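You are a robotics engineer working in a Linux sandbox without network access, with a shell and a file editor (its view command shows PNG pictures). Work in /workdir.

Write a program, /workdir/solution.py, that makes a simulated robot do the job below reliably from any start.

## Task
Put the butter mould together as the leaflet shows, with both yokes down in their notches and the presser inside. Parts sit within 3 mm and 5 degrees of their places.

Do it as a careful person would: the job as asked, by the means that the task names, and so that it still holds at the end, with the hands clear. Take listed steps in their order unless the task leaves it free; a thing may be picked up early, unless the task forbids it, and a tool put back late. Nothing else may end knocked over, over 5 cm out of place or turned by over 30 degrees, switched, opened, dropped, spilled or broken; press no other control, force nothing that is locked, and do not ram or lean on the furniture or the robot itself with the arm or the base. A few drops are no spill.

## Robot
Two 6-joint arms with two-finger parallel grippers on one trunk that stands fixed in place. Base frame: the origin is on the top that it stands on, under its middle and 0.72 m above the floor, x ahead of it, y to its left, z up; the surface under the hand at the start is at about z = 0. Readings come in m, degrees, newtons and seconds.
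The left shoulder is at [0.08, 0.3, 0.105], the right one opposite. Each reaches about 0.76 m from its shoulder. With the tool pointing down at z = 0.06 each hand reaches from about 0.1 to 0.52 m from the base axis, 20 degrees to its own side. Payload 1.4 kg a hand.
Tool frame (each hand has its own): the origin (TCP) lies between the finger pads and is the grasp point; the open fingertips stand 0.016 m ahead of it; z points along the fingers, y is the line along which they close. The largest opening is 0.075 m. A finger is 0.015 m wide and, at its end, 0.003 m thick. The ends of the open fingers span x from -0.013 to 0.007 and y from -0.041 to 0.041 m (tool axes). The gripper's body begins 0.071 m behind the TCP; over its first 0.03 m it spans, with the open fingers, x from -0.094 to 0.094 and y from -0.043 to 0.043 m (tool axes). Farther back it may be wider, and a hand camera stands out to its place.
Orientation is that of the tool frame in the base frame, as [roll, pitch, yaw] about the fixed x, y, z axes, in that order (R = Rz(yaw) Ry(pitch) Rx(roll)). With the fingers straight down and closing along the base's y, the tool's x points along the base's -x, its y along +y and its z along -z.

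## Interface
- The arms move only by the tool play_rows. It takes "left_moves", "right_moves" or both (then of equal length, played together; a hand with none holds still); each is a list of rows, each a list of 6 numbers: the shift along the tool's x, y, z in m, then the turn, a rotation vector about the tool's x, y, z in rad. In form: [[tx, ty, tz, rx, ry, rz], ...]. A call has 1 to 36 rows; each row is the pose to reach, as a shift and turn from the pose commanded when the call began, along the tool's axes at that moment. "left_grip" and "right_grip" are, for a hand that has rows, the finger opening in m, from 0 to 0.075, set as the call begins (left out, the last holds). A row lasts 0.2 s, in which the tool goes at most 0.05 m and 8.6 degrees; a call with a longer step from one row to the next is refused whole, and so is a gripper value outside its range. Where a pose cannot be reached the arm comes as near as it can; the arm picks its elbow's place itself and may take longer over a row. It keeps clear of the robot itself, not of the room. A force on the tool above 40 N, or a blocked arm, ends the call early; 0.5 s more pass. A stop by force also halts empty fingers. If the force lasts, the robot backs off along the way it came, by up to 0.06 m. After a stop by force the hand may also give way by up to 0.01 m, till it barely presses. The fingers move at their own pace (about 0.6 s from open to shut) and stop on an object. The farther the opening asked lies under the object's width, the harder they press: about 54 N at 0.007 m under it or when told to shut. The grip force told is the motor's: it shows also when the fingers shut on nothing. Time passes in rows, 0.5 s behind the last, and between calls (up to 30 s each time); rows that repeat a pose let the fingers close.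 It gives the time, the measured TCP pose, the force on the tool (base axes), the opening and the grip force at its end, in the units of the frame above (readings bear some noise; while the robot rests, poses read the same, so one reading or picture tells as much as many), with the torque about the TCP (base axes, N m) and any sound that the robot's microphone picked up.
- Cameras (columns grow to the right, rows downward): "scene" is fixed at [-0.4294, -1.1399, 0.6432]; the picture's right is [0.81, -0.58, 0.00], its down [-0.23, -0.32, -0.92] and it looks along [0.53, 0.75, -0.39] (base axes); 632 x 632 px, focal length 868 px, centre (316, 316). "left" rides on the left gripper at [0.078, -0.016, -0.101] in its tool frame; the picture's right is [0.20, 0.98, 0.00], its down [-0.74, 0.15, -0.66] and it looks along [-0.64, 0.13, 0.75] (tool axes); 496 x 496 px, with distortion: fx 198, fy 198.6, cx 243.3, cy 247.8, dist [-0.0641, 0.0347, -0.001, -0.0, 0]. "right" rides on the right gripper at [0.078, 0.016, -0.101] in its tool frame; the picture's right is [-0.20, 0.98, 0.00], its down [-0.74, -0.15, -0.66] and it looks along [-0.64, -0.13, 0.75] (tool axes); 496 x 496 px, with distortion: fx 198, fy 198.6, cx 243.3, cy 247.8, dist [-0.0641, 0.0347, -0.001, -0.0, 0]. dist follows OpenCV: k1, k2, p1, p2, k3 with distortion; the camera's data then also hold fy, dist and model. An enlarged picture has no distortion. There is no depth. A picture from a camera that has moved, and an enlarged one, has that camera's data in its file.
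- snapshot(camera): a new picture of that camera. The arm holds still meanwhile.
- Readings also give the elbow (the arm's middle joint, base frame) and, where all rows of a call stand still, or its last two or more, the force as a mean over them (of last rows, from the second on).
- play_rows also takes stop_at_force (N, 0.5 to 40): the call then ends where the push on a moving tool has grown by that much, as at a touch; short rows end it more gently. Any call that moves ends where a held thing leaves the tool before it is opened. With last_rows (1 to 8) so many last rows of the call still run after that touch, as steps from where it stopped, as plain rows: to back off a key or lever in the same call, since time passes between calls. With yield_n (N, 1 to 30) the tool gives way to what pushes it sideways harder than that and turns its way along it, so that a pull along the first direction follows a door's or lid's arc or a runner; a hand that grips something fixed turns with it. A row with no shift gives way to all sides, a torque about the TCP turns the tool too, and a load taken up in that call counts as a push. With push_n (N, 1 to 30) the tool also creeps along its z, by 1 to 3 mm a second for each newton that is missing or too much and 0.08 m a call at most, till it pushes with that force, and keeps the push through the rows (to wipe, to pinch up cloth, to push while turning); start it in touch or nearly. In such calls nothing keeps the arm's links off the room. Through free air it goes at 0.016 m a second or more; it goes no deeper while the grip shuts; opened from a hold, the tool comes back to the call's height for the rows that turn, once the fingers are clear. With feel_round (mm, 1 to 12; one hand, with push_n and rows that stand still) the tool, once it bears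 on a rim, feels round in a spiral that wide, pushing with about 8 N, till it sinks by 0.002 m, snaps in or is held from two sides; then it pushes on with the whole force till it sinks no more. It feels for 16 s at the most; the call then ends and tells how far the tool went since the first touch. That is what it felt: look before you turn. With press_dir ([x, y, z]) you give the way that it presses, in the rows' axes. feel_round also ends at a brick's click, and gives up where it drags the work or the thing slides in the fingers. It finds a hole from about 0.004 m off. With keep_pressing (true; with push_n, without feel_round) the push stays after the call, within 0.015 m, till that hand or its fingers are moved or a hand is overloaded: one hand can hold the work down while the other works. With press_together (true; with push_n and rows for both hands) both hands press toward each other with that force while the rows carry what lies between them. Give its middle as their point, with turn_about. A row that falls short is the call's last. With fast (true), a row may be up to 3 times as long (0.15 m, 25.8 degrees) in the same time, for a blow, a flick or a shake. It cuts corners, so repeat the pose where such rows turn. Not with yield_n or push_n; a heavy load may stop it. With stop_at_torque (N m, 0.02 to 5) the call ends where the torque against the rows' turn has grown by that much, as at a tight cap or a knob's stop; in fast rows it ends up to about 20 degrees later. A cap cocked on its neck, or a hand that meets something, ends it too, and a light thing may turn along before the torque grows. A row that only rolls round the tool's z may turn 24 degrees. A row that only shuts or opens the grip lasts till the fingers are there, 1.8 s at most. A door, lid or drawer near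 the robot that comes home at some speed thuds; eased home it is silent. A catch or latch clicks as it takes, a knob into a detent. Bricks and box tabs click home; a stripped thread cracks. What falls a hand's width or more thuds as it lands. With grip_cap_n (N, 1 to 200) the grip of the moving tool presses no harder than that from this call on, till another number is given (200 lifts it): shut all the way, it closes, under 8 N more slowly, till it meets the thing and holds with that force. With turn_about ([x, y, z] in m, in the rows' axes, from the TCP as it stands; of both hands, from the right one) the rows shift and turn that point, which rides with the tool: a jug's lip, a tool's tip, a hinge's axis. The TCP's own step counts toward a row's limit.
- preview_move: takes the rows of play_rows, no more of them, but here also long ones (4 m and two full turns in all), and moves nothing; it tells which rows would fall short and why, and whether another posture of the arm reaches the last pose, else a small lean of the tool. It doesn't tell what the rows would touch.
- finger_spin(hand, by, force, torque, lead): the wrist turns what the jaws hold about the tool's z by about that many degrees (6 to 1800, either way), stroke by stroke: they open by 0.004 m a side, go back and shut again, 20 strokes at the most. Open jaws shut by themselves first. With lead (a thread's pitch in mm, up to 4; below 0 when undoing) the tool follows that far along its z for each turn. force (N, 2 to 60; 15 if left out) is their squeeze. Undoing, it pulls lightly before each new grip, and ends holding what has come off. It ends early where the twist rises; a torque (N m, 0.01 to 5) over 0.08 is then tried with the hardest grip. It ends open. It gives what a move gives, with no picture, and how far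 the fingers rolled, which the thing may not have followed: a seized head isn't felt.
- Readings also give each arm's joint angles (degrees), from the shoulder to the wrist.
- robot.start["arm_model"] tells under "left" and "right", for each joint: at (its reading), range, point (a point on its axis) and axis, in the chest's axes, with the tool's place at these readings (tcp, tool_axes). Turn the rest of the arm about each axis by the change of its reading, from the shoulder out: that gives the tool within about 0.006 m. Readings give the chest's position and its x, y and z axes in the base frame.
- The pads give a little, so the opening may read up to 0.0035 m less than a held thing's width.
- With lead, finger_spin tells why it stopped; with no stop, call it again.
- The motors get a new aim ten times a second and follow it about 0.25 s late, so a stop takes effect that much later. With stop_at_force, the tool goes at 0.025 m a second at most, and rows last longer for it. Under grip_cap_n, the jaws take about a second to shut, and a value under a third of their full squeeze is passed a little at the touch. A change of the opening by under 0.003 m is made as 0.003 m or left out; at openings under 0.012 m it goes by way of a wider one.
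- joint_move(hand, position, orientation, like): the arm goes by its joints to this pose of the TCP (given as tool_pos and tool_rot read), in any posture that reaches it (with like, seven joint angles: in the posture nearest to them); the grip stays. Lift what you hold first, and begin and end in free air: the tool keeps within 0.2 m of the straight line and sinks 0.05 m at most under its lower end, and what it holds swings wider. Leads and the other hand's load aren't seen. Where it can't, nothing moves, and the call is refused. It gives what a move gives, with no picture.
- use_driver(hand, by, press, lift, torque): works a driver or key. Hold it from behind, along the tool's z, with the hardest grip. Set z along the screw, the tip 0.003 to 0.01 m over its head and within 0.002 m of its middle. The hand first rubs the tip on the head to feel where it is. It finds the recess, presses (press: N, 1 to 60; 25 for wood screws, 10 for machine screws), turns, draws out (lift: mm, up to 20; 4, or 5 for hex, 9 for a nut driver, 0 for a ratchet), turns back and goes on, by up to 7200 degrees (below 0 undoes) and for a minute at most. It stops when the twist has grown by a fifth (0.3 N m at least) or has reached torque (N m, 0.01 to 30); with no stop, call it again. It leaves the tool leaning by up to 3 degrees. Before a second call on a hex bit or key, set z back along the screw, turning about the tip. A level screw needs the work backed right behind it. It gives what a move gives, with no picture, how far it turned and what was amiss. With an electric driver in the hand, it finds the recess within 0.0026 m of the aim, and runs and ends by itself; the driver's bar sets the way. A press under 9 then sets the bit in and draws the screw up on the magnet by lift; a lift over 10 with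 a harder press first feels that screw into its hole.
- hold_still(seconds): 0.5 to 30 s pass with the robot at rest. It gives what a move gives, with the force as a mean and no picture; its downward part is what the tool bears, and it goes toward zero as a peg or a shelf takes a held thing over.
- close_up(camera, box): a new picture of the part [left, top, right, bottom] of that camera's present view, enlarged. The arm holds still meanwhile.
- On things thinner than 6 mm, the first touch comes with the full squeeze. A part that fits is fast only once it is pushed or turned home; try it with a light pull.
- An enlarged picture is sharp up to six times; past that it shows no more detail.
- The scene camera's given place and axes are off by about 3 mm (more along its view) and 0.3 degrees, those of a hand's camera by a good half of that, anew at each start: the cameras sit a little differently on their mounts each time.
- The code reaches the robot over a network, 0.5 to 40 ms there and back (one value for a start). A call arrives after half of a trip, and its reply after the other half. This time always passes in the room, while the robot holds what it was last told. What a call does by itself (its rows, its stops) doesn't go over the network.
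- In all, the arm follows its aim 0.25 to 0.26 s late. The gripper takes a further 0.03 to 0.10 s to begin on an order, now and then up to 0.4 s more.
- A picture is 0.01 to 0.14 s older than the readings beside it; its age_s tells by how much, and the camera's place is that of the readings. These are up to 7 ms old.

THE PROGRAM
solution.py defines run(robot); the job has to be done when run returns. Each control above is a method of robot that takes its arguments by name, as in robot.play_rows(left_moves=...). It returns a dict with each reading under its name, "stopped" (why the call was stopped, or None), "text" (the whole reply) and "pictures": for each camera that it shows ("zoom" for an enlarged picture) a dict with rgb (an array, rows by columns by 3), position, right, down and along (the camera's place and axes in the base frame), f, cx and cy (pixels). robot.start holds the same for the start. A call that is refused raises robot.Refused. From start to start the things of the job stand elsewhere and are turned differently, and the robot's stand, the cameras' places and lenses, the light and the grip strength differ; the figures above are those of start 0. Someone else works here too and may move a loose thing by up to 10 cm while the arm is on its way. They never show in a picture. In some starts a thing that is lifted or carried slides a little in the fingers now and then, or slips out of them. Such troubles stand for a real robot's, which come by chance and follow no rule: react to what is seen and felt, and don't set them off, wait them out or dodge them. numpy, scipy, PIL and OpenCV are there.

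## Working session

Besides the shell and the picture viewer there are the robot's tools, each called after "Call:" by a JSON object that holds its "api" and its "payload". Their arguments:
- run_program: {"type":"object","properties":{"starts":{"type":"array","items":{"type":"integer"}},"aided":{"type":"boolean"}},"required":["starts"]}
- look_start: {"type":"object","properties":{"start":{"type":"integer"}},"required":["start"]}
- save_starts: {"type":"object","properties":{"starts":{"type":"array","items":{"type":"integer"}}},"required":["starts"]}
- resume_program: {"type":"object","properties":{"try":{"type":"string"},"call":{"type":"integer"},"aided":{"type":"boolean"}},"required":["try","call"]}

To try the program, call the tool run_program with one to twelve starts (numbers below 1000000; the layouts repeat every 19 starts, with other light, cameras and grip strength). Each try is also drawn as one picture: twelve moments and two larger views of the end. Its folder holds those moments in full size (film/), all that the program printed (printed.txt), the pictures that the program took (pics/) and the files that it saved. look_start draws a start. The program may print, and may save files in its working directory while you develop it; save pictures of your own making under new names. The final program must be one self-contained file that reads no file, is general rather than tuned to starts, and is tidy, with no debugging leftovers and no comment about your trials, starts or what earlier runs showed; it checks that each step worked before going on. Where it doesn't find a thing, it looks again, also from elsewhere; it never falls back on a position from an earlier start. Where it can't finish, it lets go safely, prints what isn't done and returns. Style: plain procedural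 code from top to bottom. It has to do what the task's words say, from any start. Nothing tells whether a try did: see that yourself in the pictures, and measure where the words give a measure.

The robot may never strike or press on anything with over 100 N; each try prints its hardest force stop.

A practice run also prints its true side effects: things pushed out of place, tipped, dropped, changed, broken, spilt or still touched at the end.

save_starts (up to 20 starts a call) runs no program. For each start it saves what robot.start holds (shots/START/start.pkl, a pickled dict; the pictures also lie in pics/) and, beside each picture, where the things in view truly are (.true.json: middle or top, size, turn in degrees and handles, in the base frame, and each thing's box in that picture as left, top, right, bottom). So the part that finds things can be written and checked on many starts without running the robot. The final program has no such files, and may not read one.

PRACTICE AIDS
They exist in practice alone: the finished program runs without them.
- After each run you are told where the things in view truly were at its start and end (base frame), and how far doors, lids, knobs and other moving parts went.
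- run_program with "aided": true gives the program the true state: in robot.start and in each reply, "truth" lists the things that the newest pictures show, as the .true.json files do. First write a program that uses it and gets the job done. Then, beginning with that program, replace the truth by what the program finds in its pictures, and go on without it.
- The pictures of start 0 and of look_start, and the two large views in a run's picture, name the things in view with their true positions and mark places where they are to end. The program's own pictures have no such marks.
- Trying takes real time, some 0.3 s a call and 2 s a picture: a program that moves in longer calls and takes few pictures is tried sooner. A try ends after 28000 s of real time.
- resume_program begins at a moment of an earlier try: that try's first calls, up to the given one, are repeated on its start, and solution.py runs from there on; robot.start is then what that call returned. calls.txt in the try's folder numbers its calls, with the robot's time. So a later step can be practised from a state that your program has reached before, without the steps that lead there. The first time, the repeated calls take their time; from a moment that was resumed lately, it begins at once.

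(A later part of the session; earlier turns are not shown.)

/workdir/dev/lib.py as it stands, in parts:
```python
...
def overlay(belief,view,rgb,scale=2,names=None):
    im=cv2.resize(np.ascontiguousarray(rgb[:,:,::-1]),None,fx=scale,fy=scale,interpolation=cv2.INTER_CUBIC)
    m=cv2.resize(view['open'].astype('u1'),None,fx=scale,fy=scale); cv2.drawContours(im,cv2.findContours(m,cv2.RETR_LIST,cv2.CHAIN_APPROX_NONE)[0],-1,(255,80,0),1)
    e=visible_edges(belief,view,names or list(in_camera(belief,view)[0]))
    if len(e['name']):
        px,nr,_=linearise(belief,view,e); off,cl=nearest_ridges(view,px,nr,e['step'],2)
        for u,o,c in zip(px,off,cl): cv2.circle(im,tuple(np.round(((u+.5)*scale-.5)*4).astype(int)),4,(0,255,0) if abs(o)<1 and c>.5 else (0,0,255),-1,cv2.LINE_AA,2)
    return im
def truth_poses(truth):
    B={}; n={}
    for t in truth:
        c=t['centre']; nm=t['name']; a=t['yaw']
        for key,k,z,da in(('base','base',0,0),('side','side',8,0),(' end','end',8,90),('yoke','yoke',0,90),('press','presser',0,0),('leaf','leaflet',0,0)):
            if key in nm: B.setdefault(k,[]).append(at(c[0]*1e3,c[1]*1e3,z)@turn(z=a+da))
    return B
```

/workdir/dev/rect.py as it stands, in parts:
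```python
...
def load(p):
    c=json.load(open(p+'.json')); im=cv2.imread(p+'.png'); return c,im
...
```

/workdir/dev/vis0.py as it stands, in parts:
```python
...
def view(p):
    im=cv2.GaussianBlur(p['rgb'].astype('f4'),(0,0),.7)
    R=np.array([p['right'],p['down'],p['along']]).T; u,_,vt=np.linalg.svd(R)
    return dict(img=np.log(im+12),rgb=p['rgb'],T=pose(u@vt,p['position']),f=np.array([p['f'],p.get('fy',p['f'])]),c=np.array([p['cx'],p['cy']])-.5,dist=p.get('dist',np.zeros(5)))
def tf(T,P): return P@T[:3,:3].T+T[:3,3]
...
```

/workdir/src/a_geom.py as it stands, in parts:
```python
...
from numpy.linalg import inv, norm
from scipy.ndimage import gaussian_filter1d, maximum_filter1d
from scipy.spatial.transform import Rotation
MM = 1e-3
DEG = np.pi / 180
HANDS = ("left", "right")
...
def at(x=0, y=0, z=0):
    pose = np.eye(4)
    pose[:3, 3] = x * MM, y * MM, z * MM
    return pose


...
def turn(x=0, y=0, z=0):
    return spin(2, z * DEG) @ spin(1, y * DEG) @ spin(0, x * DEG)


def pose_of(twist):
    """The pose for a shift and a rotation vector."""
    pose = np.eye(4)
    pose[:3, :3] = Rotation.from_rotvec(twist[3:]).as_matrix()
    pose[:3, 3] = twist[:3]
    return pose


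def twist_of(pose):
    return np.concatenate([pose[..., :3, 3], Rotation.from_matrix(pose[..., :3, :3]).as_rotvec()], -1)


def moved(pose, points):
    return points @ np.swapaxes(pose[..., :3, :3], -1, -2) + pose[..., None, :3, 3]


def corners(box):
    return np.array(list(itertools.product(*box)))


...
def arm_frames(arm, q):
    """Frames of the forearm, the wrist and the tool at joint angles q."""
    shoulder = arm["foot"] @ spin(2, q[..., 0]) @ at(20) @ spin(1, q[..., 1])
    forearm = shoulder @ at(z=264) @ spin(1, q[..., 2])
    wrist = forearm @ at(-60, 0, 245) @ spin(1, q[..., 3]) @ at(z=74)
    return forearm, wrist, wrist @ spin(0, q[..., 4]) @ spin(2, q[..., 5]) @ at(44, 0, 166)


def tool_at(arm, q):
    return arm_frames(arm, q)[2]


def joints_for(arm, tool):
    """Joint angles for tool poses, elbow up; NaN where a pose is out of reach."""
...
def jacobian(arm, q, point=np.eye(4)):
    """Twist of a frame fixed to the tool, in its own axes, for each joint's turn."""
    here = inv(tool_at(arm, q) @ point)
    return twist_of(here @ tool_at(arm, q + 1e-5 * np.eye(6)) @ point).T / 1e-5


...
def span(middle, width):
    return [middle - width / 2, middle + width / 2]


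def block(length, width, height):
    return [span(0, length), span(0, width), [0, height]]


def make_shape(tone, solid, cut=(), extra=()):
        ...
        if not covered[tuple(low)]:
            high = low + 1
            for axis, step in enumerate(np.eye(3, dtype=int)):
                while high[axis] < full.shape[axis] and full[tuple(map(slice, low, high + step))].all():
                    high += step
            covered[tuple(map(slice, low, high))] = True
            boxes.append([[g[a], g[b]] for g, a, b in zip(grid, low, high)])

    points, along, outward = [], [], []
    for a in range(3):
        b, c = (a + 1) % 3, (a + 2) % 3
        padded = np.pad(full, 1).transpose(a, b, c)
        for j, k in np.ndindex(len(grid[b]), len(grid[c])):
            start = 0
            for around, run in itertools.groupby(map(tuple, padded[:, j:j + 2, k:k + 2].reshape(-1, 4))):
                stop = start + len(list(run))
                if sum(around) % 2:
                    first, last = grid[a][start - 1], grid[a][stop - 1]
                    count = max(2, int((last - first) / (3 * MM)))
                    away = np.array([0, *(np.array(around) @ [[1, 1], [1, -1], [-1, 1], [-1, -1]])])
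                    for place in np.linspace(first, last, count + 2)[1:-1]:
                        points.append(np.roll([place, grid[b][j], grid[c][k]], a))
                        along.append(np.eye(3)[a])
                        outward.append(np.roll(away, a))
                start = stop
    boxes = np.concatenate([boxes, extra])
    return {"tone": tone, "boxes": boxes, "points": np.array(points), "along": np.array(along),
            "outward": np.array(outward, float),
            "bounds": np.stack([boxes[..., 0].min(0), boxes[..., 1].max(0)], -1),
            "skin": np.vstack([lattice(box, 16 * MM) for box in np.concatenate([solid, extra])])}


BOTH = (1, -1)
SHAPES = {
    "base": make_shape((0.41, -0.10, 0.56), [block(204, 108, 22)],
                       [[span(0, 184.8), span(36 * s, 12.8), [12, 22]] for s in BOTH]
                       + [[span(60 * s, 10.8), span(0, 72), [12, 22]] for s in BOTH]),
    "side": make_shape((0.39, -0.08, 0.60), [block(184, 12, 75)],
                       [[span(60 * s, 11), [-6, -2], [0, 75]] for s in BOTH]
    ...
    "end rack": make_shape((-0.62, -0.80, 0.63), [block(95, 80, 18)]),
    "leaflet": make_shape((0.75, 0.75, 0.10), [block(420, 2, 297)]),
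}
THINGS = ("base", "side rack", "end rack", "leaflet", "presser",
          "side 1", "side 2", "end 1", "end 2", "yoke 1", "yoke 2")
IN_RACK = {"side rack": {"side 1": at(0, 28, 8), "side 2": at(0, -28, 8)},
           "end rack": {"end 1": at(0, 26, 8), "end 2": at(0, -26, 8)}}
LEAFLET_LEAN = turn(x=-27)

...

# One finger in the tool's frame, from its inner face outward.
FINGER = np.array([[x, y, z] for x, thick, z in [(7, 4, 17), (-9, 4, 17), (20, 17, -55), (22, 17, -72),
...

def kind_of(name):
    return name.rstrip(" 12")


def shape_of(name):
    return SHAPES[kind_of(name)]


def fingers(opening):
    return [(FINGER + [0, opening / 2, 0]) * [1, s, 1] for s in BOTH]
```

```bash
cd /workdir && python3 - <<'EOF'
import re
p='src/a_geom.py'; s=open(p).read()
s=s.replace("from scipy.ndimage import gaussian_filter1d, maximum_filter1d","from scipy.ndimage import distance_transform_edt, gaussian_filter1d, maximum_filter1d")
s=s.replace('''    """Frames of the forearm, the wrist and the tool at joint angles q."""''','''    """Frames of the upper arm, the forearm, the wrist and the tool at joint angles q."""''')
s=s.replace("return forearm, wrist, wrist @","return shoulder, forearm, wrist, wrist @").replace("return arm_frames(arm, q)[2]","return arm_frames(arm, q)[3]")
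s=s.replace("    points, along, outward = [], [], []\n","    points, along, outward, edge = [], [], [], []\n")
s=s.replace("                    for place in np.linspace(first, last, count + 2)[1:-1]:","                    edge += [len(edge)] * count\n                    for place in np.linspace(first, last, count + 2)[1:-1]:")
s=s.replace('''"outward": np.array(outward, float),''','''"outward": np.array(outward, float), "edge": np.array(edge), "hull": np.concatenate([solid, extra]),''')
s=s.replace('''[block(420, 2, 297)]''','''[[span(0, 420), [0, 297], [0, 2]]]''')
s=s.replace("LEAFLET_LEAN = turn(x=-27)","LEAFLET_LEAN = turn(x=63, z=-90)")
s=s[:s.index("# One finger in the tool's frame")]+'''
def kind_of(name):
    return name.rstrip(" 12")


def shape_of(name):
    return SHAPES[kind_of(name)]


# One finger in the tool's frame, from its inner face outward.
FINGER = np.array([[x, y, z] for x, thick, z in [(7, 4, 17), (-9, 4, 17), (20, 17, -55), (22, 17, -72),
                                                 (-44, 12, -42), (-70, 17, -68)]
                   for y in (0, thick)]) * MM

# The arm as balls (x, y, z, radius) in the frames that arm_frames() gives.
FINGER_BALLS = np.array([[x, radius, z, radius] for z, back, front, radius in
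                         [(14, -7, 5, 2), (4, -13, 6, 2.6), (-6, -18, 7, 3.3), (-18, -25, 9, 4.2),
                          (-30, -32, 10, 5), (-44, -40, 12, 6), (-58, -53, 14, 7)]
                         for x in np.linspace(back, front, int((front - back) / 14) + 2)]) * MM
LINK_BALLS = [np.array(balls) * MM for balls in (
    [[0, 0, z, 45] for z in (120, 170, 220, 264)],
    [[-60, 0, z, 40] for z in (0, 50, 100, 150, 200, 245)],
    [[0, 0, -35, 42], [0, 0, 0, 40], [-35, 0, 0, 40], [-65, 0, 0, 40]],
    [[x, y, -78, 14] for x in np.linspace(-82, 6, 5) for y in np.linspace(-43, 43, 5)]
    + [[-44, 0, z, 34] for z in (-105, -135)] + [[0, 0, -128, 16], [25, 0, -124, 16], [52, 0, -120, 18], [85, 0, -110, 30]])]


def fingers(opening):
    return [(FINGER + [0, opening / 2, 0]) * [1, s, 1] for s in BOTH]


def arm_balls(arm, q, opening):
    """Middles, at joint angles q, and radii of the balls that cover the arm."""
    jaws = [(FINGER_BALLS + [0, opening / 2, 0, 0]) * [1, s, 1, 1] for s in BOTH]
    links = LINK_BALLS[:3] + [np.vstack(LINK_BALLS[3:] + jaws)]
    middles = [moved(frame, balls[:, :3]) for frame, balls in zip(arm_frames(arm, q), links)]
    return np.concatenate(middles, -2), np.vstack(links)[:, 3]
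'''
open(p,'w').write(s)
EOF
cat > src/b_vision.py <<'EOF'


# ------------------------------------------------------------------ belief
# The belief holds the poses of the things, for each camera the offsets of its
# arm's joints and a further slack of its pose, and one covariance over all of
# these. A thing that is on a hand or on the base has its pose in that frame.

CAMERAS = HANDS + ("scene",)
SLOT = {key: np.arange(6) + 6 * i for i, key in enumerate(
    [(camera, part) for camera in CAMERAS for part in ("offset", "slack")] + list(THINGS))}


def spread(x, y, z, about_x, about_y, about_z, frame=np.eye(4)):
    """Covariance of a twist with these deviations along and about the axes of a frame."""
    deviations = np.array([x * MM, y * MM, z * MM, about_x * DEG, about_y * DEG, about_z * DEG])
    axes = np.kron(np.eye(2), frame[:3, :3])
    axes[:3, 3:] = np.cross(frame[:3, 3], frame[:3, :3].T).T
    return axes @ np.diag(deviations ** 2) @ axes.T


def lying_spread(pose, shift, yaw):
    """Covariance, in its own axes, of a thing that may shift and turn on the bench."""
    level = np.eye(4)
    level[:3, :3] = pose[:3, :3].T
    return spread(shift, shift, 0.02 * shift, 0.02 * yaw, 0.02 * yaw, yaw, level)


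SLACK = spread(2, 2, 2, 0.35, 0.35, 0.35)


def new_belief(arms):
    belief = {"pose": {}, "on": {}, "cov": np.eye(6 * len(SLOT)) * 1e-10,
              "offset": {camera: np.zeros(6) for camera in CAMERAS},
              "slack": {camera: np.zeros(6) for camera in CAMERAS}}
    for hand, arm in arms.items():
        to_joints = inv(jacobian(arm, arm["q"]))
        widen(belief, (hand, "offset"),
              to_joints @ spread(5, 5, 5, 2.2, 2.2, 2.5) @ to_joints.T + np.eye(6) * (0.3 * DEG) ** 2)
        widen(belief, (hand, "slack"), SLACK)
    widen(belief, ("scene", "slack"), spread(3, 3, 5, 0.3, 0.3, 0.3))
    return belief


def widen(belief, key, cov):
    belief["cov"][np.ix_(SLOT[key], SLOT[key])] += cov


def fade(belief, key, kept, cov):
    """Keep only this share of what is known of an unknown; the rest has this covariance."""
    belief["cov"][SLOT[key]] *= kept
    belief["cov"][:, SLOT[key]] *= kept
    widen(belief, key, (1 - kept ** 2) * cov)


def put(belief, name, pose, cov, on=None):
    belief["pose"][name] = pose
    belief["on"][name] = on
    fade(belief, name, 0, cov)


def corrected(belief, change):
    belief = copy.deepcopy(belief)
    for camera, part in itertools.product(CAMERAS, ("offset", "slack")):
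        belief[part][camera] += change[SLOT[camera, part]]
    for name, pose in belief["pose"].items():
        belief["pose"][name] = pose @ pose_of(change[SLOT[name]])
    return belief


def standing(belief):
    """The poses in the robot's frame of the things that no hand holds."""
    return {name: belief["pose"]["base"] @ pose if belief["on"][name] else pose
            for name, pose in belief["pose"].items() if belief["on"][name] not in HANDS}


def true_tool(belief, arm, q):
    return tool_at(arm, q + belief["offset"][arm["hand"]]) @ pose_of(belief["slack"][arm["hand"]])


def motor_joints(belief, arm, tool):
    """What the joints have to read for the tool to be truly at these poses."""
    return joints_for(arm, tool @ inv(pose_of(belief["slack"][arm["hand"]]))) - belief["offset"][arm["hand"]]


# ---------------------------------------------------------------- pictures

def camera_pose(picture):
    pose = np.eye(4)
    pose[:3, :3] = Rotation.from_matrix(np.transpose([picture[k] for k in ("right", "down", "along")])).as_matrix()
    pose[:3, 3] = picture["position"]
    return pose


def as_tones(logs):
    return np.stack([logs.mean(-1), logs[..., 0] - logs[..., 2]], -1)


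def make_view(camera, picture, arms):
    """A picture with its camera, its tones against the bench, and what the robot leaves open of it."""
    colours = cv2.GaussianBlur(picture["rgb"].astype(np.float32), (0, 0), 0.7) + 12
    arm = arms.get(camera)
    view = {"camera": camera, "arm": arm, "colours": colours, "given": camera_pose(picture), "mount": np.eye(4),
            "f": picture["f"], "centre": np.array([picture["cx"], picture["cy"]]) - 0.5}
    hidden = np.zeros(colours.shape[:2], np.uint8)
    if arm:
        view["mount"] = arm["mount"]
        view["q"] = joints_for(arm, view["given"] @ inv(arm["mount"]))
        palm = corners([[-0.1, 0.021], [-0.058, 0.058], [-0.13, -0.066]])
        for points in fingers(arm["width"]) + [palm]:
            paint(hidden, view, moved(inv(arm["mount"]), points))
        rays = pixel_rays(view, np.indices(hidden.shape)[::-1].reshape(2, -1).T) @ arm["mount"][:3, :3].T
        hidden[(rays[:, 2] < -0.45 * rays[:, 0]).reshape(hidden.shape)] = 1
    for other in arms.values():
        if other is not arm:
            middles, radii = arm_balls(other, other["q"], other["width"])
            middles = moved(inv(view["given"]), np.vstack([middles, other["foot"][:3, 3]]))
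            for middle, radius in zip(middles, [*radii, 0.06]):
                if middle[2] > 0.1:
                    cv2.circle(hidden, project(view, middle).astype(int), int(radius * view["f"] / middle[2]), 1, -1)
    view["open"] = cv2.erode(1 - hidden, np.ones((7, 7), np.uint8), borderValue=0) > 0
    tones = as_tones(np.log(colours))
    grey = view["open"] & (np.abs(tones[..., 1]) < 0.2) & (np.abs(tones[..., 0] - 4.6) < 0.5)
    view["tones"] = tones - (np.median(tones[grey], 0) if grey.sum() > 500 else np.float32([4.65, 0]))
    return view


def from_world(belief, view):
    """The pose of the robot's frame in that of the view's camera."""
    if view["arm"]:
        return inv(true_tool(belief, view["arm"], view["q"]) @ view["mount"])
    return inv(view["given"] @ pose_of(belief["slack"][view["camera"]]))


def project(view, points):
    return points[..., :2] / np.maximum(points[..., 2:], 0.01) * view["f"] + view["centre"]


def pixel_rays(view, pixels):
    return np.c_[(pixels - view["centre"]) / view["f"], np.ones(len(pixels))]


def paint(mask, view, points):
    if points[:, 2].max() > 0.02:
        cv2.fillConvexPoly(mask, cv2.convexHull(project(view, points).round().astype(np.int32)), 1)


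def lookup(layer, pixels):
    """Values of a layer at pixels; outside it, those of its rim."""
    column = np.clip(pixels[..., 0] + 0.5, 0, layer.shape[1] - 1).astype(int)
    row = np.clip(pixels[..., 1] + 0.5, 0, layer.shape[0] - 1).astype(int)
    return layer[row, column]


def in_camera(belief, view):
    """The poses of the known things in the camera's frame, and the direction of up."""
    world = from_world(belief, view)
    poses = {name: world @ pose for name, pose in standing(belief).items()}
    for name, pose in belief["pose"].items():
        if belief["on"][name] == view["camera"]:
            poses[name] = inv(view["mount"]) @ pose
    return poses, world[:3, 2]


def cast(poses, up, rays):
    """For rays from the camera: how far the first thing is, in ray lengths, and its tone there."""
    reach = np.full(len(rays), np.inf)
    tone = np.zeros((len(rays), 2))
    for name, pose in poses.items():
        shape = shape_of(name)
        eye = inv(pose)[:3, 3]
        pace = 1 / (rays @ pose[:3, :3] + 1e-12)
        ends = (shape["bounds"] - eye[:, None]) * pace[:, :, None]
        near = np.flatnonzero(ends.min(2).max(1).clip(0) < ends.max(2).min(1))
        ends = (shape["boxes"] - eye[:, None]) * pace[near, None, :, None]
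        entries = ends.min(3)
        entry = entries.max(2)
        entry[(entry > ends.max(3).min(2)) | (entry < 0)] = np.inf
        first = entry.argmin(1)
        hit = entry.min(1) < reach[near]
        which = near[hit]
        axis = entries[hit, first[hit]].argmax(1)
        reach[which] = entry.min(1)[hit]
        lit = (-np.sign(pace[which, axis]) * (up @ pose[:3, :3])[axis]).clip(0)
        if name == "base":
            lit *= eye[2] + reach[which] / pace[which, 2] > 0.02
        top, upright, red = shape["tone"]
        tone[which] = np.c_[upright + (top - upright) * lit, np.full(len(which), red)]
    return reach, tone


def visible_edges(belief, view, names):
    """The edge samples of these things that should show, with the step in tone across each."""
    poses, up = in_camera(belief, view)
    edges = {"name": [], "index": [], "step": [], "axis": [], "fellows": []}
    for name in names:
        shape, pose = shape_of(name), poses[name]
        points = moved(pose, shape["points"] + 0.1 * MM * shape["outward"])
        index = np.flatnonzero((points[:, 2] > 0.03) & lookup(view["open"], project(view, points)))
        index = index[cast(poses, up, points[index])[0] > 1]
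        pixels, normals, _ = edge_geometry(view, pose, shape, index)
        step = (cast(poses, up, pixel_rays(view, pixels + 1.3 * normals))[1]
                - cast(poses, up, pixel_rays(view, pixels - 1.3 * normals))[1])
        strong = norm(step, axis=1) > 0.25
        index = index[strong]
        edges["name"] += [name] * len(index)
        edges["index"] += list(index)
        edges["step"] += list(step[strong])
        edges["axis"] += list(shape["along"][index].argmax(1))
        edges["fellows"] += list(np.bincount(shape["edge"][index])[shape["edge"][index]])
    return {key: np.array(values) for key, values in edges.items()}


def edge_geometry(view, pose, shape, index):
    """Pixels and normals of edge samples, and how a shift of the sample moves it along the normal."""
    points = moved(pose, shape["points"][index])
    pixels = project(view, points)
    along = project(view, points + MM * shape["along"][index] @ pose[:3, :3].T) - pixels
    normals = along[:, ::-1] * [1, -1] / (norm(along, axis=1, keepdims=True) + 1e-9)
    depth = np.maximum(points[:, 2:], 0.01)
    return pixels, normals, np.c_[normals, -(normals * points[:, :2] / depth).sum(1)] * view["f"] / depth


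def linearise(belief, view, edges):
    """Pixels and normals of the edges, and their motion along the normals with each unknown."""
    poses, _ = in_camera(belief, view)
    count, camera = len(edges["name"]), view["camera"]
    pixels, normals, slope = np.zeros((count, 2)), np.zeros((count, 2)), np.zeros((count, 6 * len(SLOT)))
    for name in np.unique(edges["name"]):
        rows = np.flatnonzero(edges["name"] == name)
        shape, pose, index = shape_of(name), poses[name], edges["index"][rows]
        pixels[rows], normals[rows], pull = edge_geometry(view, pose, shape, index)
        movers = [(name, pose, 1)]
        if belief["on"][name] == "base":
            movers.append(("base", poses["base"], 1))
        if belief["on"][name] != camera:
            movers.append(((camera, "slack"), inv(view["mount"]), -1))
        for key, frame, sign in movers:
            along = sign * pull @ frame[:3, :3]
            slope[np.ix_(rows, SLOT[key])] = np.c_[along, np.cross(moved(inv(frame) @ pose, shape["points"][index]), along)]
    if view["arm"]:
        slope[:, SLOT[camera, "offset"]] = slope[:, SLOT[camera, "slack"]] @ jacobian(view["arm"], view["q"])
    return pixels, normals, slope


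def profiles(view, pixels, normals, steps, reach):
    """Along each normal, every half pixel within reach: the gradient in the expected direction."""
    offsets = np.arange(-2 * reach - 1, 2 * reach + 2) / 2
    line = pixels[:, None] + offsets[:, None] * normals[:, None]
    colours = 0
    for aside in (-1.2, 0, 1.2):
        spots = (line + aside * (normals[:, ::-1] * [1, -1])[:, None]).astype(np.float32)
        colours += cv2.remap(view["colours"], spots, None, cv2.INTER_CUBIC, borderMode=cv2.BORDER_REPLICATE)
    # A logarithm would shift an edge toward its dark side, so short profiles are only scaled.
    tones = as_tones(np.log(colours.clip(1)) if reach > 5 else colours / colours.mean(1, keepdims=True))
    direction = steps * [0.7, 1]
    direction /= norm(direction, axis=1, keepdims=True)
    return ((tones[:, 2:] - tones[:, :-2]) * direction[:, None]).sum(2) * lookup(view["open"], line[:, 1:-1])


def ridges(gradient):
    return (gradient > 0.02) & (gradient >= maximum_filter1d(gradient, 5, axis=1))


def rough_change(belief, view, edges, rows, unknowns, rng):
    """Search some unknowns, within their covariance, for the change that best lays these edges on the picture's."""
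    change = np.zeros(6 * len(SLOT))
    if len(rows) < 10:
        return change
    rows = rng.permutation(rows)[:350]
    pixels, normals, slope = (a[rows] for a in linearise(belief, view, edges))
    root = np.linalg.cholesky(belief["cov"][np.ix_(unknowns, unknowns)] + 1e-12 * np.eye(len(unknowns)))
    slope = slope[:, unknowns] @ root
    doubt = np.percentile(norm(slope, axis=1), 80)
    if doubt < 0.8:
        return change
    reach = int(min(4 * doubt + 4, 70))
    gradient = profiles(view, pixels, normals, edges["step"][rows], reach)
    marks = ridges(gradient) * (gradient / 0.07).clip(0, 1)
    marks[:, [0, -1]] = 0
    tries = rng.normal(size=(2500, len(unknowns))) * 1.2
    tries[0] = 0
    for scatter in (0.45, 0.28, 0.17, 0.1, 0.06, 0.04):
        blur = 2 * max(0.7, 0.8 * scatter * doubt)
        worth = (gaussian_filter1d(marks, blur, axis=1) * blur * 2.5).clip(0, 1).astype(np.float32)
        bins = (2 * (tries @ slope.T + reach) + 0.5).clip(0, 4 * reach).astype(int)
        score = worth[np.arange(len(rows)), bins].mean(1) - 0.004 * (tries ** 2).sum(1)
        best = tries[np.argsort(-score)[:30]]
        tries = np.vstack([best, np.zeros(len(unknowns)),
                           np.repeat(best, 25, 0) + scatter * rng.normal(size=(750, len(unknowns)))])
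    change[unknowns] = root @ best[0]
    return change


def nearest_ridges(view, pixels, normals, steps, reach):
    """How far along its normal each edge lies in the picture, and how clearly it shows."""
    gradient = profiles(view, pixels, normals, steps, reach + 1)
    offsets = np.arange(-2 * reach - 2, 2 * reach + 3) / 2
    worth = ridges(gradient) * gradient.clip(0, 0.15) * np.exp(-(offsets / reach) ** 2)
    peak = worth[:, 1:-1].argmax(1) + 1
    before, top, after = (gradient[np.arange(len(peak)), peak + i] for i in (-1, 0, 1))
    fine = (0.25 * (before - after) / np.minimum(before - 2 * top + after, -1e-6)).clip(-0.5, 0.5)
    return offsets[peak] + fine, (top / 0.06).clip(0, 1) * (worth[:, 1:-1].max(1) > 0)


def share_found(found, axes):
    """The share of a thing's edges that were found; less if those of one direction are mostly missing."""
    by_axis = [found[axes == axis].mean() + 0.3 for axis in range(3) if (axes == axis).sum() >= 20]
    return min([found.sum() / max(len(found), 1)] + by_axis)


def match(prior, view, names, rng):
    """The belief after matching these things to the view, and for each: edges in view, and the share found."""
    nothing = copy.deepcopy(prior), {name: (0, 0.0) for name in names}
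    edges = visible_edges(prior, view, names)
    if len(edges["name"]) < 10:
        return nothing
    rows = np.flatnonzero([prior["on"][name] not in HANDS for name in edges["name"]])
    change = rough_change(prior, view, edges, rows, np.r_[SLOT[view["camera"], "offset"], SLOT[view["camera"], "slack"]], rng)
    edges = visible_edges(corrected(prior, change), view, names)
    for name in sorted(names):
        rows = np.flatnonzero([name in (other, prior["on"][other]) for other in edges["name"]])
        change += rough_change(corrected(prior, change), view, edges, rows, SLOT[name], rng)

    stiffness = inv(prior["cov"])
    for step, reach in enumerate((4, 3, 3, 2, 2, 2, 2)):
        belief = corrected(prior, change)
        if step in (0, 3):
            edges = visible_edges(belief, view, names)
            if len(edges["name"]) < 10:
                return nothing
        pixels, normals, slope = linearise(belief, view, edges)
        offset, clear = nearest_ridges(view, pixels, normals, edges["step"], reach)
        # The samples of one edge share most of their error.
        weight = clear / (1 + (3.5 * offset / reach) ** 2) / (0.4 + 0.1 * edges["fellows"])
        total = stiffness + slope.T @ (slope * weight[:, None])
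        change += np.linalg.solve(total, slope.T @ (weight * offset) - stiffness @ change)
    belief = corrected(prior, change)
    belief["cov"] = (inv(total) + inv(total).T) / 2
    found = (np.abs(offset) < 1) & (clear > 0.5)
    own = {name: edges["name"] == name for name in names}
    return belief, {name: (rows.sum(), share_found(found[rows], edges["axis"][rows])) for name, rows in own.items()}


def update(state, view):
    """Take a view into the belief, and note in it which things it confirms and which it contradicts."""
    prior = state["belief"]
    names = list(in_camera(prior, view)[0])
    belief, seen = match(prior, view, names, state["rng"])
    astray = [name for name, (count, share) in seen.items() if count > 15 and share < 0.45]
    if astray:
        belief, again = match(prior, view, [name for name in names if name not in astray], state["rng"])
        seen.update(again)
    state["belief"] = belief
    view["seen"] = seen
    view["confirms"] = {name for name, (count, share) in seen.items() if count >= 30 and share >= 0.5}
    view["denies"] = {name for name, (count, share) in seen.items() if count >= 50 and share < 0.45}


# ------------------------------------------------------------------ search

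def group_of(belief, name):
    """The things that are sought together under this name, with their poses in its frame."""
    group = {name: np.eye(4), **IN_RACK.get(name, {})}
    group.update({other: pose for other, pose in belief["pose"].items() if belief["on"][other] == name})
    return group


def outline_pairs(group, rest, face, margin):
    """Points just inside and just outside the faces of a resting group that look this way, and their tones."""
    inner, outer, tones = [], [], []
    for member, pose in group.items():
        shape, pose = shape_of(member), rest @ pose
        points, outward = moved(pose, shape["points"]), shape["outward"] @ pose[:3, :3].T
        rim = (points @ face > (points @ face).max() - 3 * MM) & (outward @ face > 0.5)
        for along in shape["along"].T:
            index = np.flatnonzero(rim & (along > 0))
            index = index[np.linspace(0, len(index) - 1, min(len(index), 14)).astype(int)]
            flat = (outward[index] - face) * margin
            inner += list(points[index] - flat)
            outer += list(points[index] + flat)
            tones += [shape["tone"][::2]] * len(index)
    return np.array(inner), np.array(outer), np.array(tones)


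def explained(belief, view, but=()):
    """The pixels that known things cover."""
    mask = np.zeros(view["open"].shape, np.uint8)
    for name, pose in in_camera(belief, view)[0].items():
        if name not in but:
            for box in shape_of(name)["boxes"]:
                paint(mask, view, moved(pose, corners(box)))
    return mask > 0


def likely_poses(belief, view, name, rest):
    """The poses on the bench at which the view best shows the outline of a resting thing."""
    group, world = group_of(belief, name), from_world(belief, view)
    free = view["open"] & ~explained(belief, view, group)
    layers = np.dstack([cv2.GaussianBlur(view["tones"], (0, 0), 0.8), free]).astype(np.float32)
    if name == "leaflet":
        inner, outer, tones = outline_pairs(group, rest, rest[:3, 2], 9 * MM)
        spots, yaws = corners([np.arange(0.36, 0.7, 0.01), np.arange(-0.7, 0.7, 0.01), [0]]), np.arange(-36, 37, 3)
    else:
        inner, outer, tones = outline_pairs(group, rest, np.eye(3)[2], 3.5 * MM)
        spots, yaws = corners([np.arange(0.04, 0.66, 0.005), np.arange(-0.8, 0.8, 0.005), [0]]), np.arange(-88, 89, 4)
        middle = lookup(layers, project(view, moved(world, spots + [0, 0, inner[:, 2].min()])))
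        spots = spots[(middle[:, 1] > 0.25) & (middle[:, 2] > 0)][:30000]
    if len(spots) == 0:
        return []
    origins = moved(world, spots).astype(np.float32)[:, None]
    score = np.zeros((len(yaws), len(spots)))
    for i, yaw in enumerate(yaws):
        axes = (world @ turn(z=yaw))[:3, :3].T
        a, b = (cv2.remap(layers, project(view, origins + points @ axes).astype(np.float32), None, cv2.INTER_NEAREST)
                for points in (inner, outer))
        suits = (np.abs(a[..., 0] - tones[:, 0]) < 0.55) & (np.abs(a[..., 1] - tones[:, 1]) < 0.35) & (a[..., 2] > 0)
        score[i] = (suits * ((a - b)[..., :2].max(2) / 0.2).clip(0, 1)).mean(1)
    poses = []
    while len(poses) < 4 and score.max() > 0.3:
        i, j = np.unravel_index(score.argmax(), score.shape)
        poses.append(at(*spots[j] / MM) @ turn(z=yaws[i]) @ rest)
        score[np.ix_(np.abs((yaws - yaws[i] + 90) % 180 - 90) < 20, norm(spots - spots[j], axis=1) < 0.018)] = 0
    return poses


def tone_share(belief, view, name):
    """The share of a thing's visible surface that has about its tone in the view."""
    poses, up = in_camera(belief, view)
    shape = shape_of(name)
    inside = np.random.default_rng(0).uniform(*shape["bounds"].T, size=(400, 3))
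    rays = moved(poses[name], inside)
    reach, tone = cast(poses, up, rays)
    mine = np.isfinite(reach) & (cast({name: poses[name]}, up, rays)[0] <= reach) & lookup(view["open"], project(view, rays))
    error = np.abs(lookup(view["tones"], project(view, rays[mine])) - tone[mine])
    return (error < [0.6, 0.35]).all(1).sum() / max(mine.sum(), 1)


def search(state, view, name, rest):
    """Seek a thing that rests like this all over a view, and take it into the belief if it is there."""
    best, best_share = None, 0.55 if name == "leaflet" else 0.68
    group = group_of(state["belief"], name)
    for pose in likely_poses(state["belief"], view, name, rest):
        trial = copy.deepcopy(state["belief"])
        for member, local in group.items():
            if trial["on"].get(member) != "base":
                put(trial, member, pose @ local, lying_spread(pose @ local, 10, 3))
        trial, seen = match(trial, view, list(group), state["rng"])
        count = sum(n for n, _ in seen.values())
        share = sum(n * part for n, part in seen.values()) / max(count, 1)
        expected = sum(len(shape_of(member)["points"]) for member in group)
        if share > best_share and count > 0.2 * expected and tone_share(trial, view, name) > 0.65:
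            best, best_share = trial, share
    if best:
        state["belief"] = best
    return best is not None
EOF
cat > dev/t_find.py <<'EOF'
exec(open('/workdir/dev/lib.py').read())
for s in map(int,sys.argv[1:]):
    d=pickle.load(open(f'shots/{s}/start.pkl','rb')); tr=json.load(open(f'shots/{s}/pics/000_scene.true.json'))['things']; TP=truth_poses(tr)
    arms={}
    for h,sg in(('left',1),('right',-1)):
        a={'hand':h,'foot':at(60,300*sg,105),'width':.075}; a['q']=joints_for(a,at(*np.array(d[h+'_tool_pos'])/MM)@turn(*d[h+'_tool_rot'])); arms[h]=a
    st={'belief':new_belief(arms),'rng':np.random.default_rng(0)}
    v=make_view('scene',d['pictures']['scene'],arms); t=time.time(); o=[]
    for n in('leaflet','base','side rack','end rack','presser','yoke 1','yoke 2'):
        if search(st,v,n,LEAFLET_LEAN if n=='leaflet' else np.eye(4)):
            m=list(group_of(st['belief'],n))[-1]; T=st['belief']['pose'][m]; X=min(TP[kind_of(m)],key=lambda X:norm((X-T)[:2,3])); e=twist_of(inv(X)@T)
            o.append('%s %.0f,%.0f %.0f'%(n,*e[:2]*1e3,(np.degrees(np.arctan2(T[1,0],T[0,0])-np.arctan2(X[1,0],X[0,0]))+90)%180-90))
        else: o.append(n+' --')
    print(s,'%.1fs'%(time.time()-t),' | '.join(o),flush=True)
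    cv2.imwrite(f'dev/f{s}.png',overlay(st['belief'],v,d['pictures']['scene']['rgb']))
EOF
export OMP_NUM_THREADS=1 OPENBLAS_NUM_THREADS=1; (python3 dev/t_find.py 0 1 2 3 4 5 6 7 8 9 > /tmp/a.txt 2>&1 & python3 dev/t_find.py 10 11 12 13 14 15 16 17 18 > /tmp/b.txt 2>&1; wait); cat /tmp/a.txt /tmp/b.txt; python3 -c "
import pickle
d=pickle.load(open('shots/2/start.pkl','rb'))
print([k for k in d]); print(d['arm_model']['left']); print(d['chest position'] if 'chest position' in d else None)"
```

```text
0 8.2s leaflet -16,-75 -0 | base 5,3 0 | side rack -- | end rack -1,5 -1 | presser 4,-1 -0 | yoke 1 -1,-7 -0 | yoke 2 411,52 5
1 6.8s leaflet -- | base -- | side rack 12,3 -0 | end rack 9,2 -1 | presser -- | yoke 1 -11,-3 0 | yoke 2 12,-1 1
2 4.6s leaflet 4,-83 0 | base 2,1 0 | side rack -0,-3 -0 | end rack -1,-1 -1 | presser -0,1 -1 | yoke 1 -0,3 -0 | yoke 2 2,-1 0
Traceback (most recent call last):
  File "/workdir/dev/t_find.py", line 11, in <module>
    m=list(group_of(st['belief'],n))[-1]; T=st['belief']['pose'][m]; X=min(TP[kind_of(m)],key=lambda X:norm((X-T)[:2,3])); e=twist_of(inv(X)@T)
                                                                           ~~^^^^^^^^^^^^
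KeyError: 'leaflet'
10 7.5s leaflet 14,-83 0 | base 17,-10 -0 | side rack 2,-20 -0 | end rack 1,-16 -0 | presser -1,-17 -0 | yoke 1 20,2 -1 | yoke 2 -1,-21 -0
11 4.1s leaflet 3,-69 0 | base -4,6 -0 | side rack 1,-4 0 | end rack 0,-6 1 | presser -- | yoke 1 -0,4 0 | yoke 2 2,1 0
12 4.8s leaflet -5,-84 0 | base -2,3 0 | side rack -- | end rack -0,5 -1 | presser 5,3 0 | yoke 1 1,1 0 | yoke 2 1,-1 0
13 6.9s leaflet -5,-86 -0 | base 7,4 -0 | side rack -8,4 0 | end rack -13,7 1 | presser -15,-2 -1 | yoke 1 13,-1 -1 | yoke 2 15,-1 -4
14 8.3s leaflet -11,-80 -0 | base -7,7 0 | side rack -6,10 0 | end rack -0,10 1 | presser 9,7 1 | yoke 1 10,6 1 | yoke 2 --
15 8.9s leaflet -17,-69 -1 | base 8,1 -0 | side rack -1,2 0 | end rack -0,1 -1 | presser -1,1 0 | yoke 1 2,1 -0 | yoke 2 -1,2 -1
16 4.8s leaflet -23,-99 1 | base 9,16 -0 | side rack -5,12 0 | end rack -8,20 -1 | presser -- | yoke 1 -5,10 0 | yoke 2 --
17 4.5s leaflet -6,-79 -1 | base -8,-6 -0 | side rack -6,7 -0 | end rack -8,9 -1 | presser -- | yoke 1 -7,-4 -1 | yoke 2 10,1 0
18 4.4s leaflet -2,-83 0 | base -0,2 0 | side rack -- | end rack -0,-1 -1 | presser -0,-2 -0 | yoke 1 0,-1 1 | yoke 2 --
['stopped', 'text', 't', 'left_tool_pos', 'left_tool_rot', 'left_wrist_force', 'left_moment', 'left_grip_width', 'left_grasp_force', 'left_joint angles', 'left_elbow', 'right_tool_pos', 'right_tool_rot', 'right_wrist_force', 'right_moment', 'right_grip_width', 'right_grasp_force', 'right_joint angles', 'right_elbow', 'chest position', 'chest axes', 'pictures', 'arm_model']
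{'at': [0.54, 24.56, 0.0, 76.11, 79.35, 89.34, 0.83], 'range': [[-148.0, 173.0], [-88.0, 118.0], [0.0, 0.0], [2.0, 175.0], [-88.0, 88.0], [2.0, 178.0], [-118.0, 118.0]], 'point': [[0.06, 0.3, -0.0409], [0.08, 0.2998, 0.0], [0.08, 0.2998, 0.0], [0.1897, 0.2987, 0.2402], [0.4416, 0.2963, 0.2538], [0.4811, 0.296, 0.1798], [0.4415, 0.296, 0.1445]], 'axis': [[0.0, 0.0, -1.0], [0.0095, 1.0, 0.0], [0.0, 0.0, 0.0], [0.0095, 1.0, 0.0], [0.0095, 1.0, 0.0], [1.0, -0.0095, -0.0003], [0.0004, 0.0116, 0.9999]], 'slides': [False, False, False, False, False, False, False], 'tcp': [0.3975, 0.2942, 0.0135], 'tool_axes': [[-1.0, -0.0049, 0.0005], [-0.0049, 0.9999, -0.0116], [-0.0004, -0.0116, -0.9999]]}
[-0.0, 0.0, 0.1051]
```

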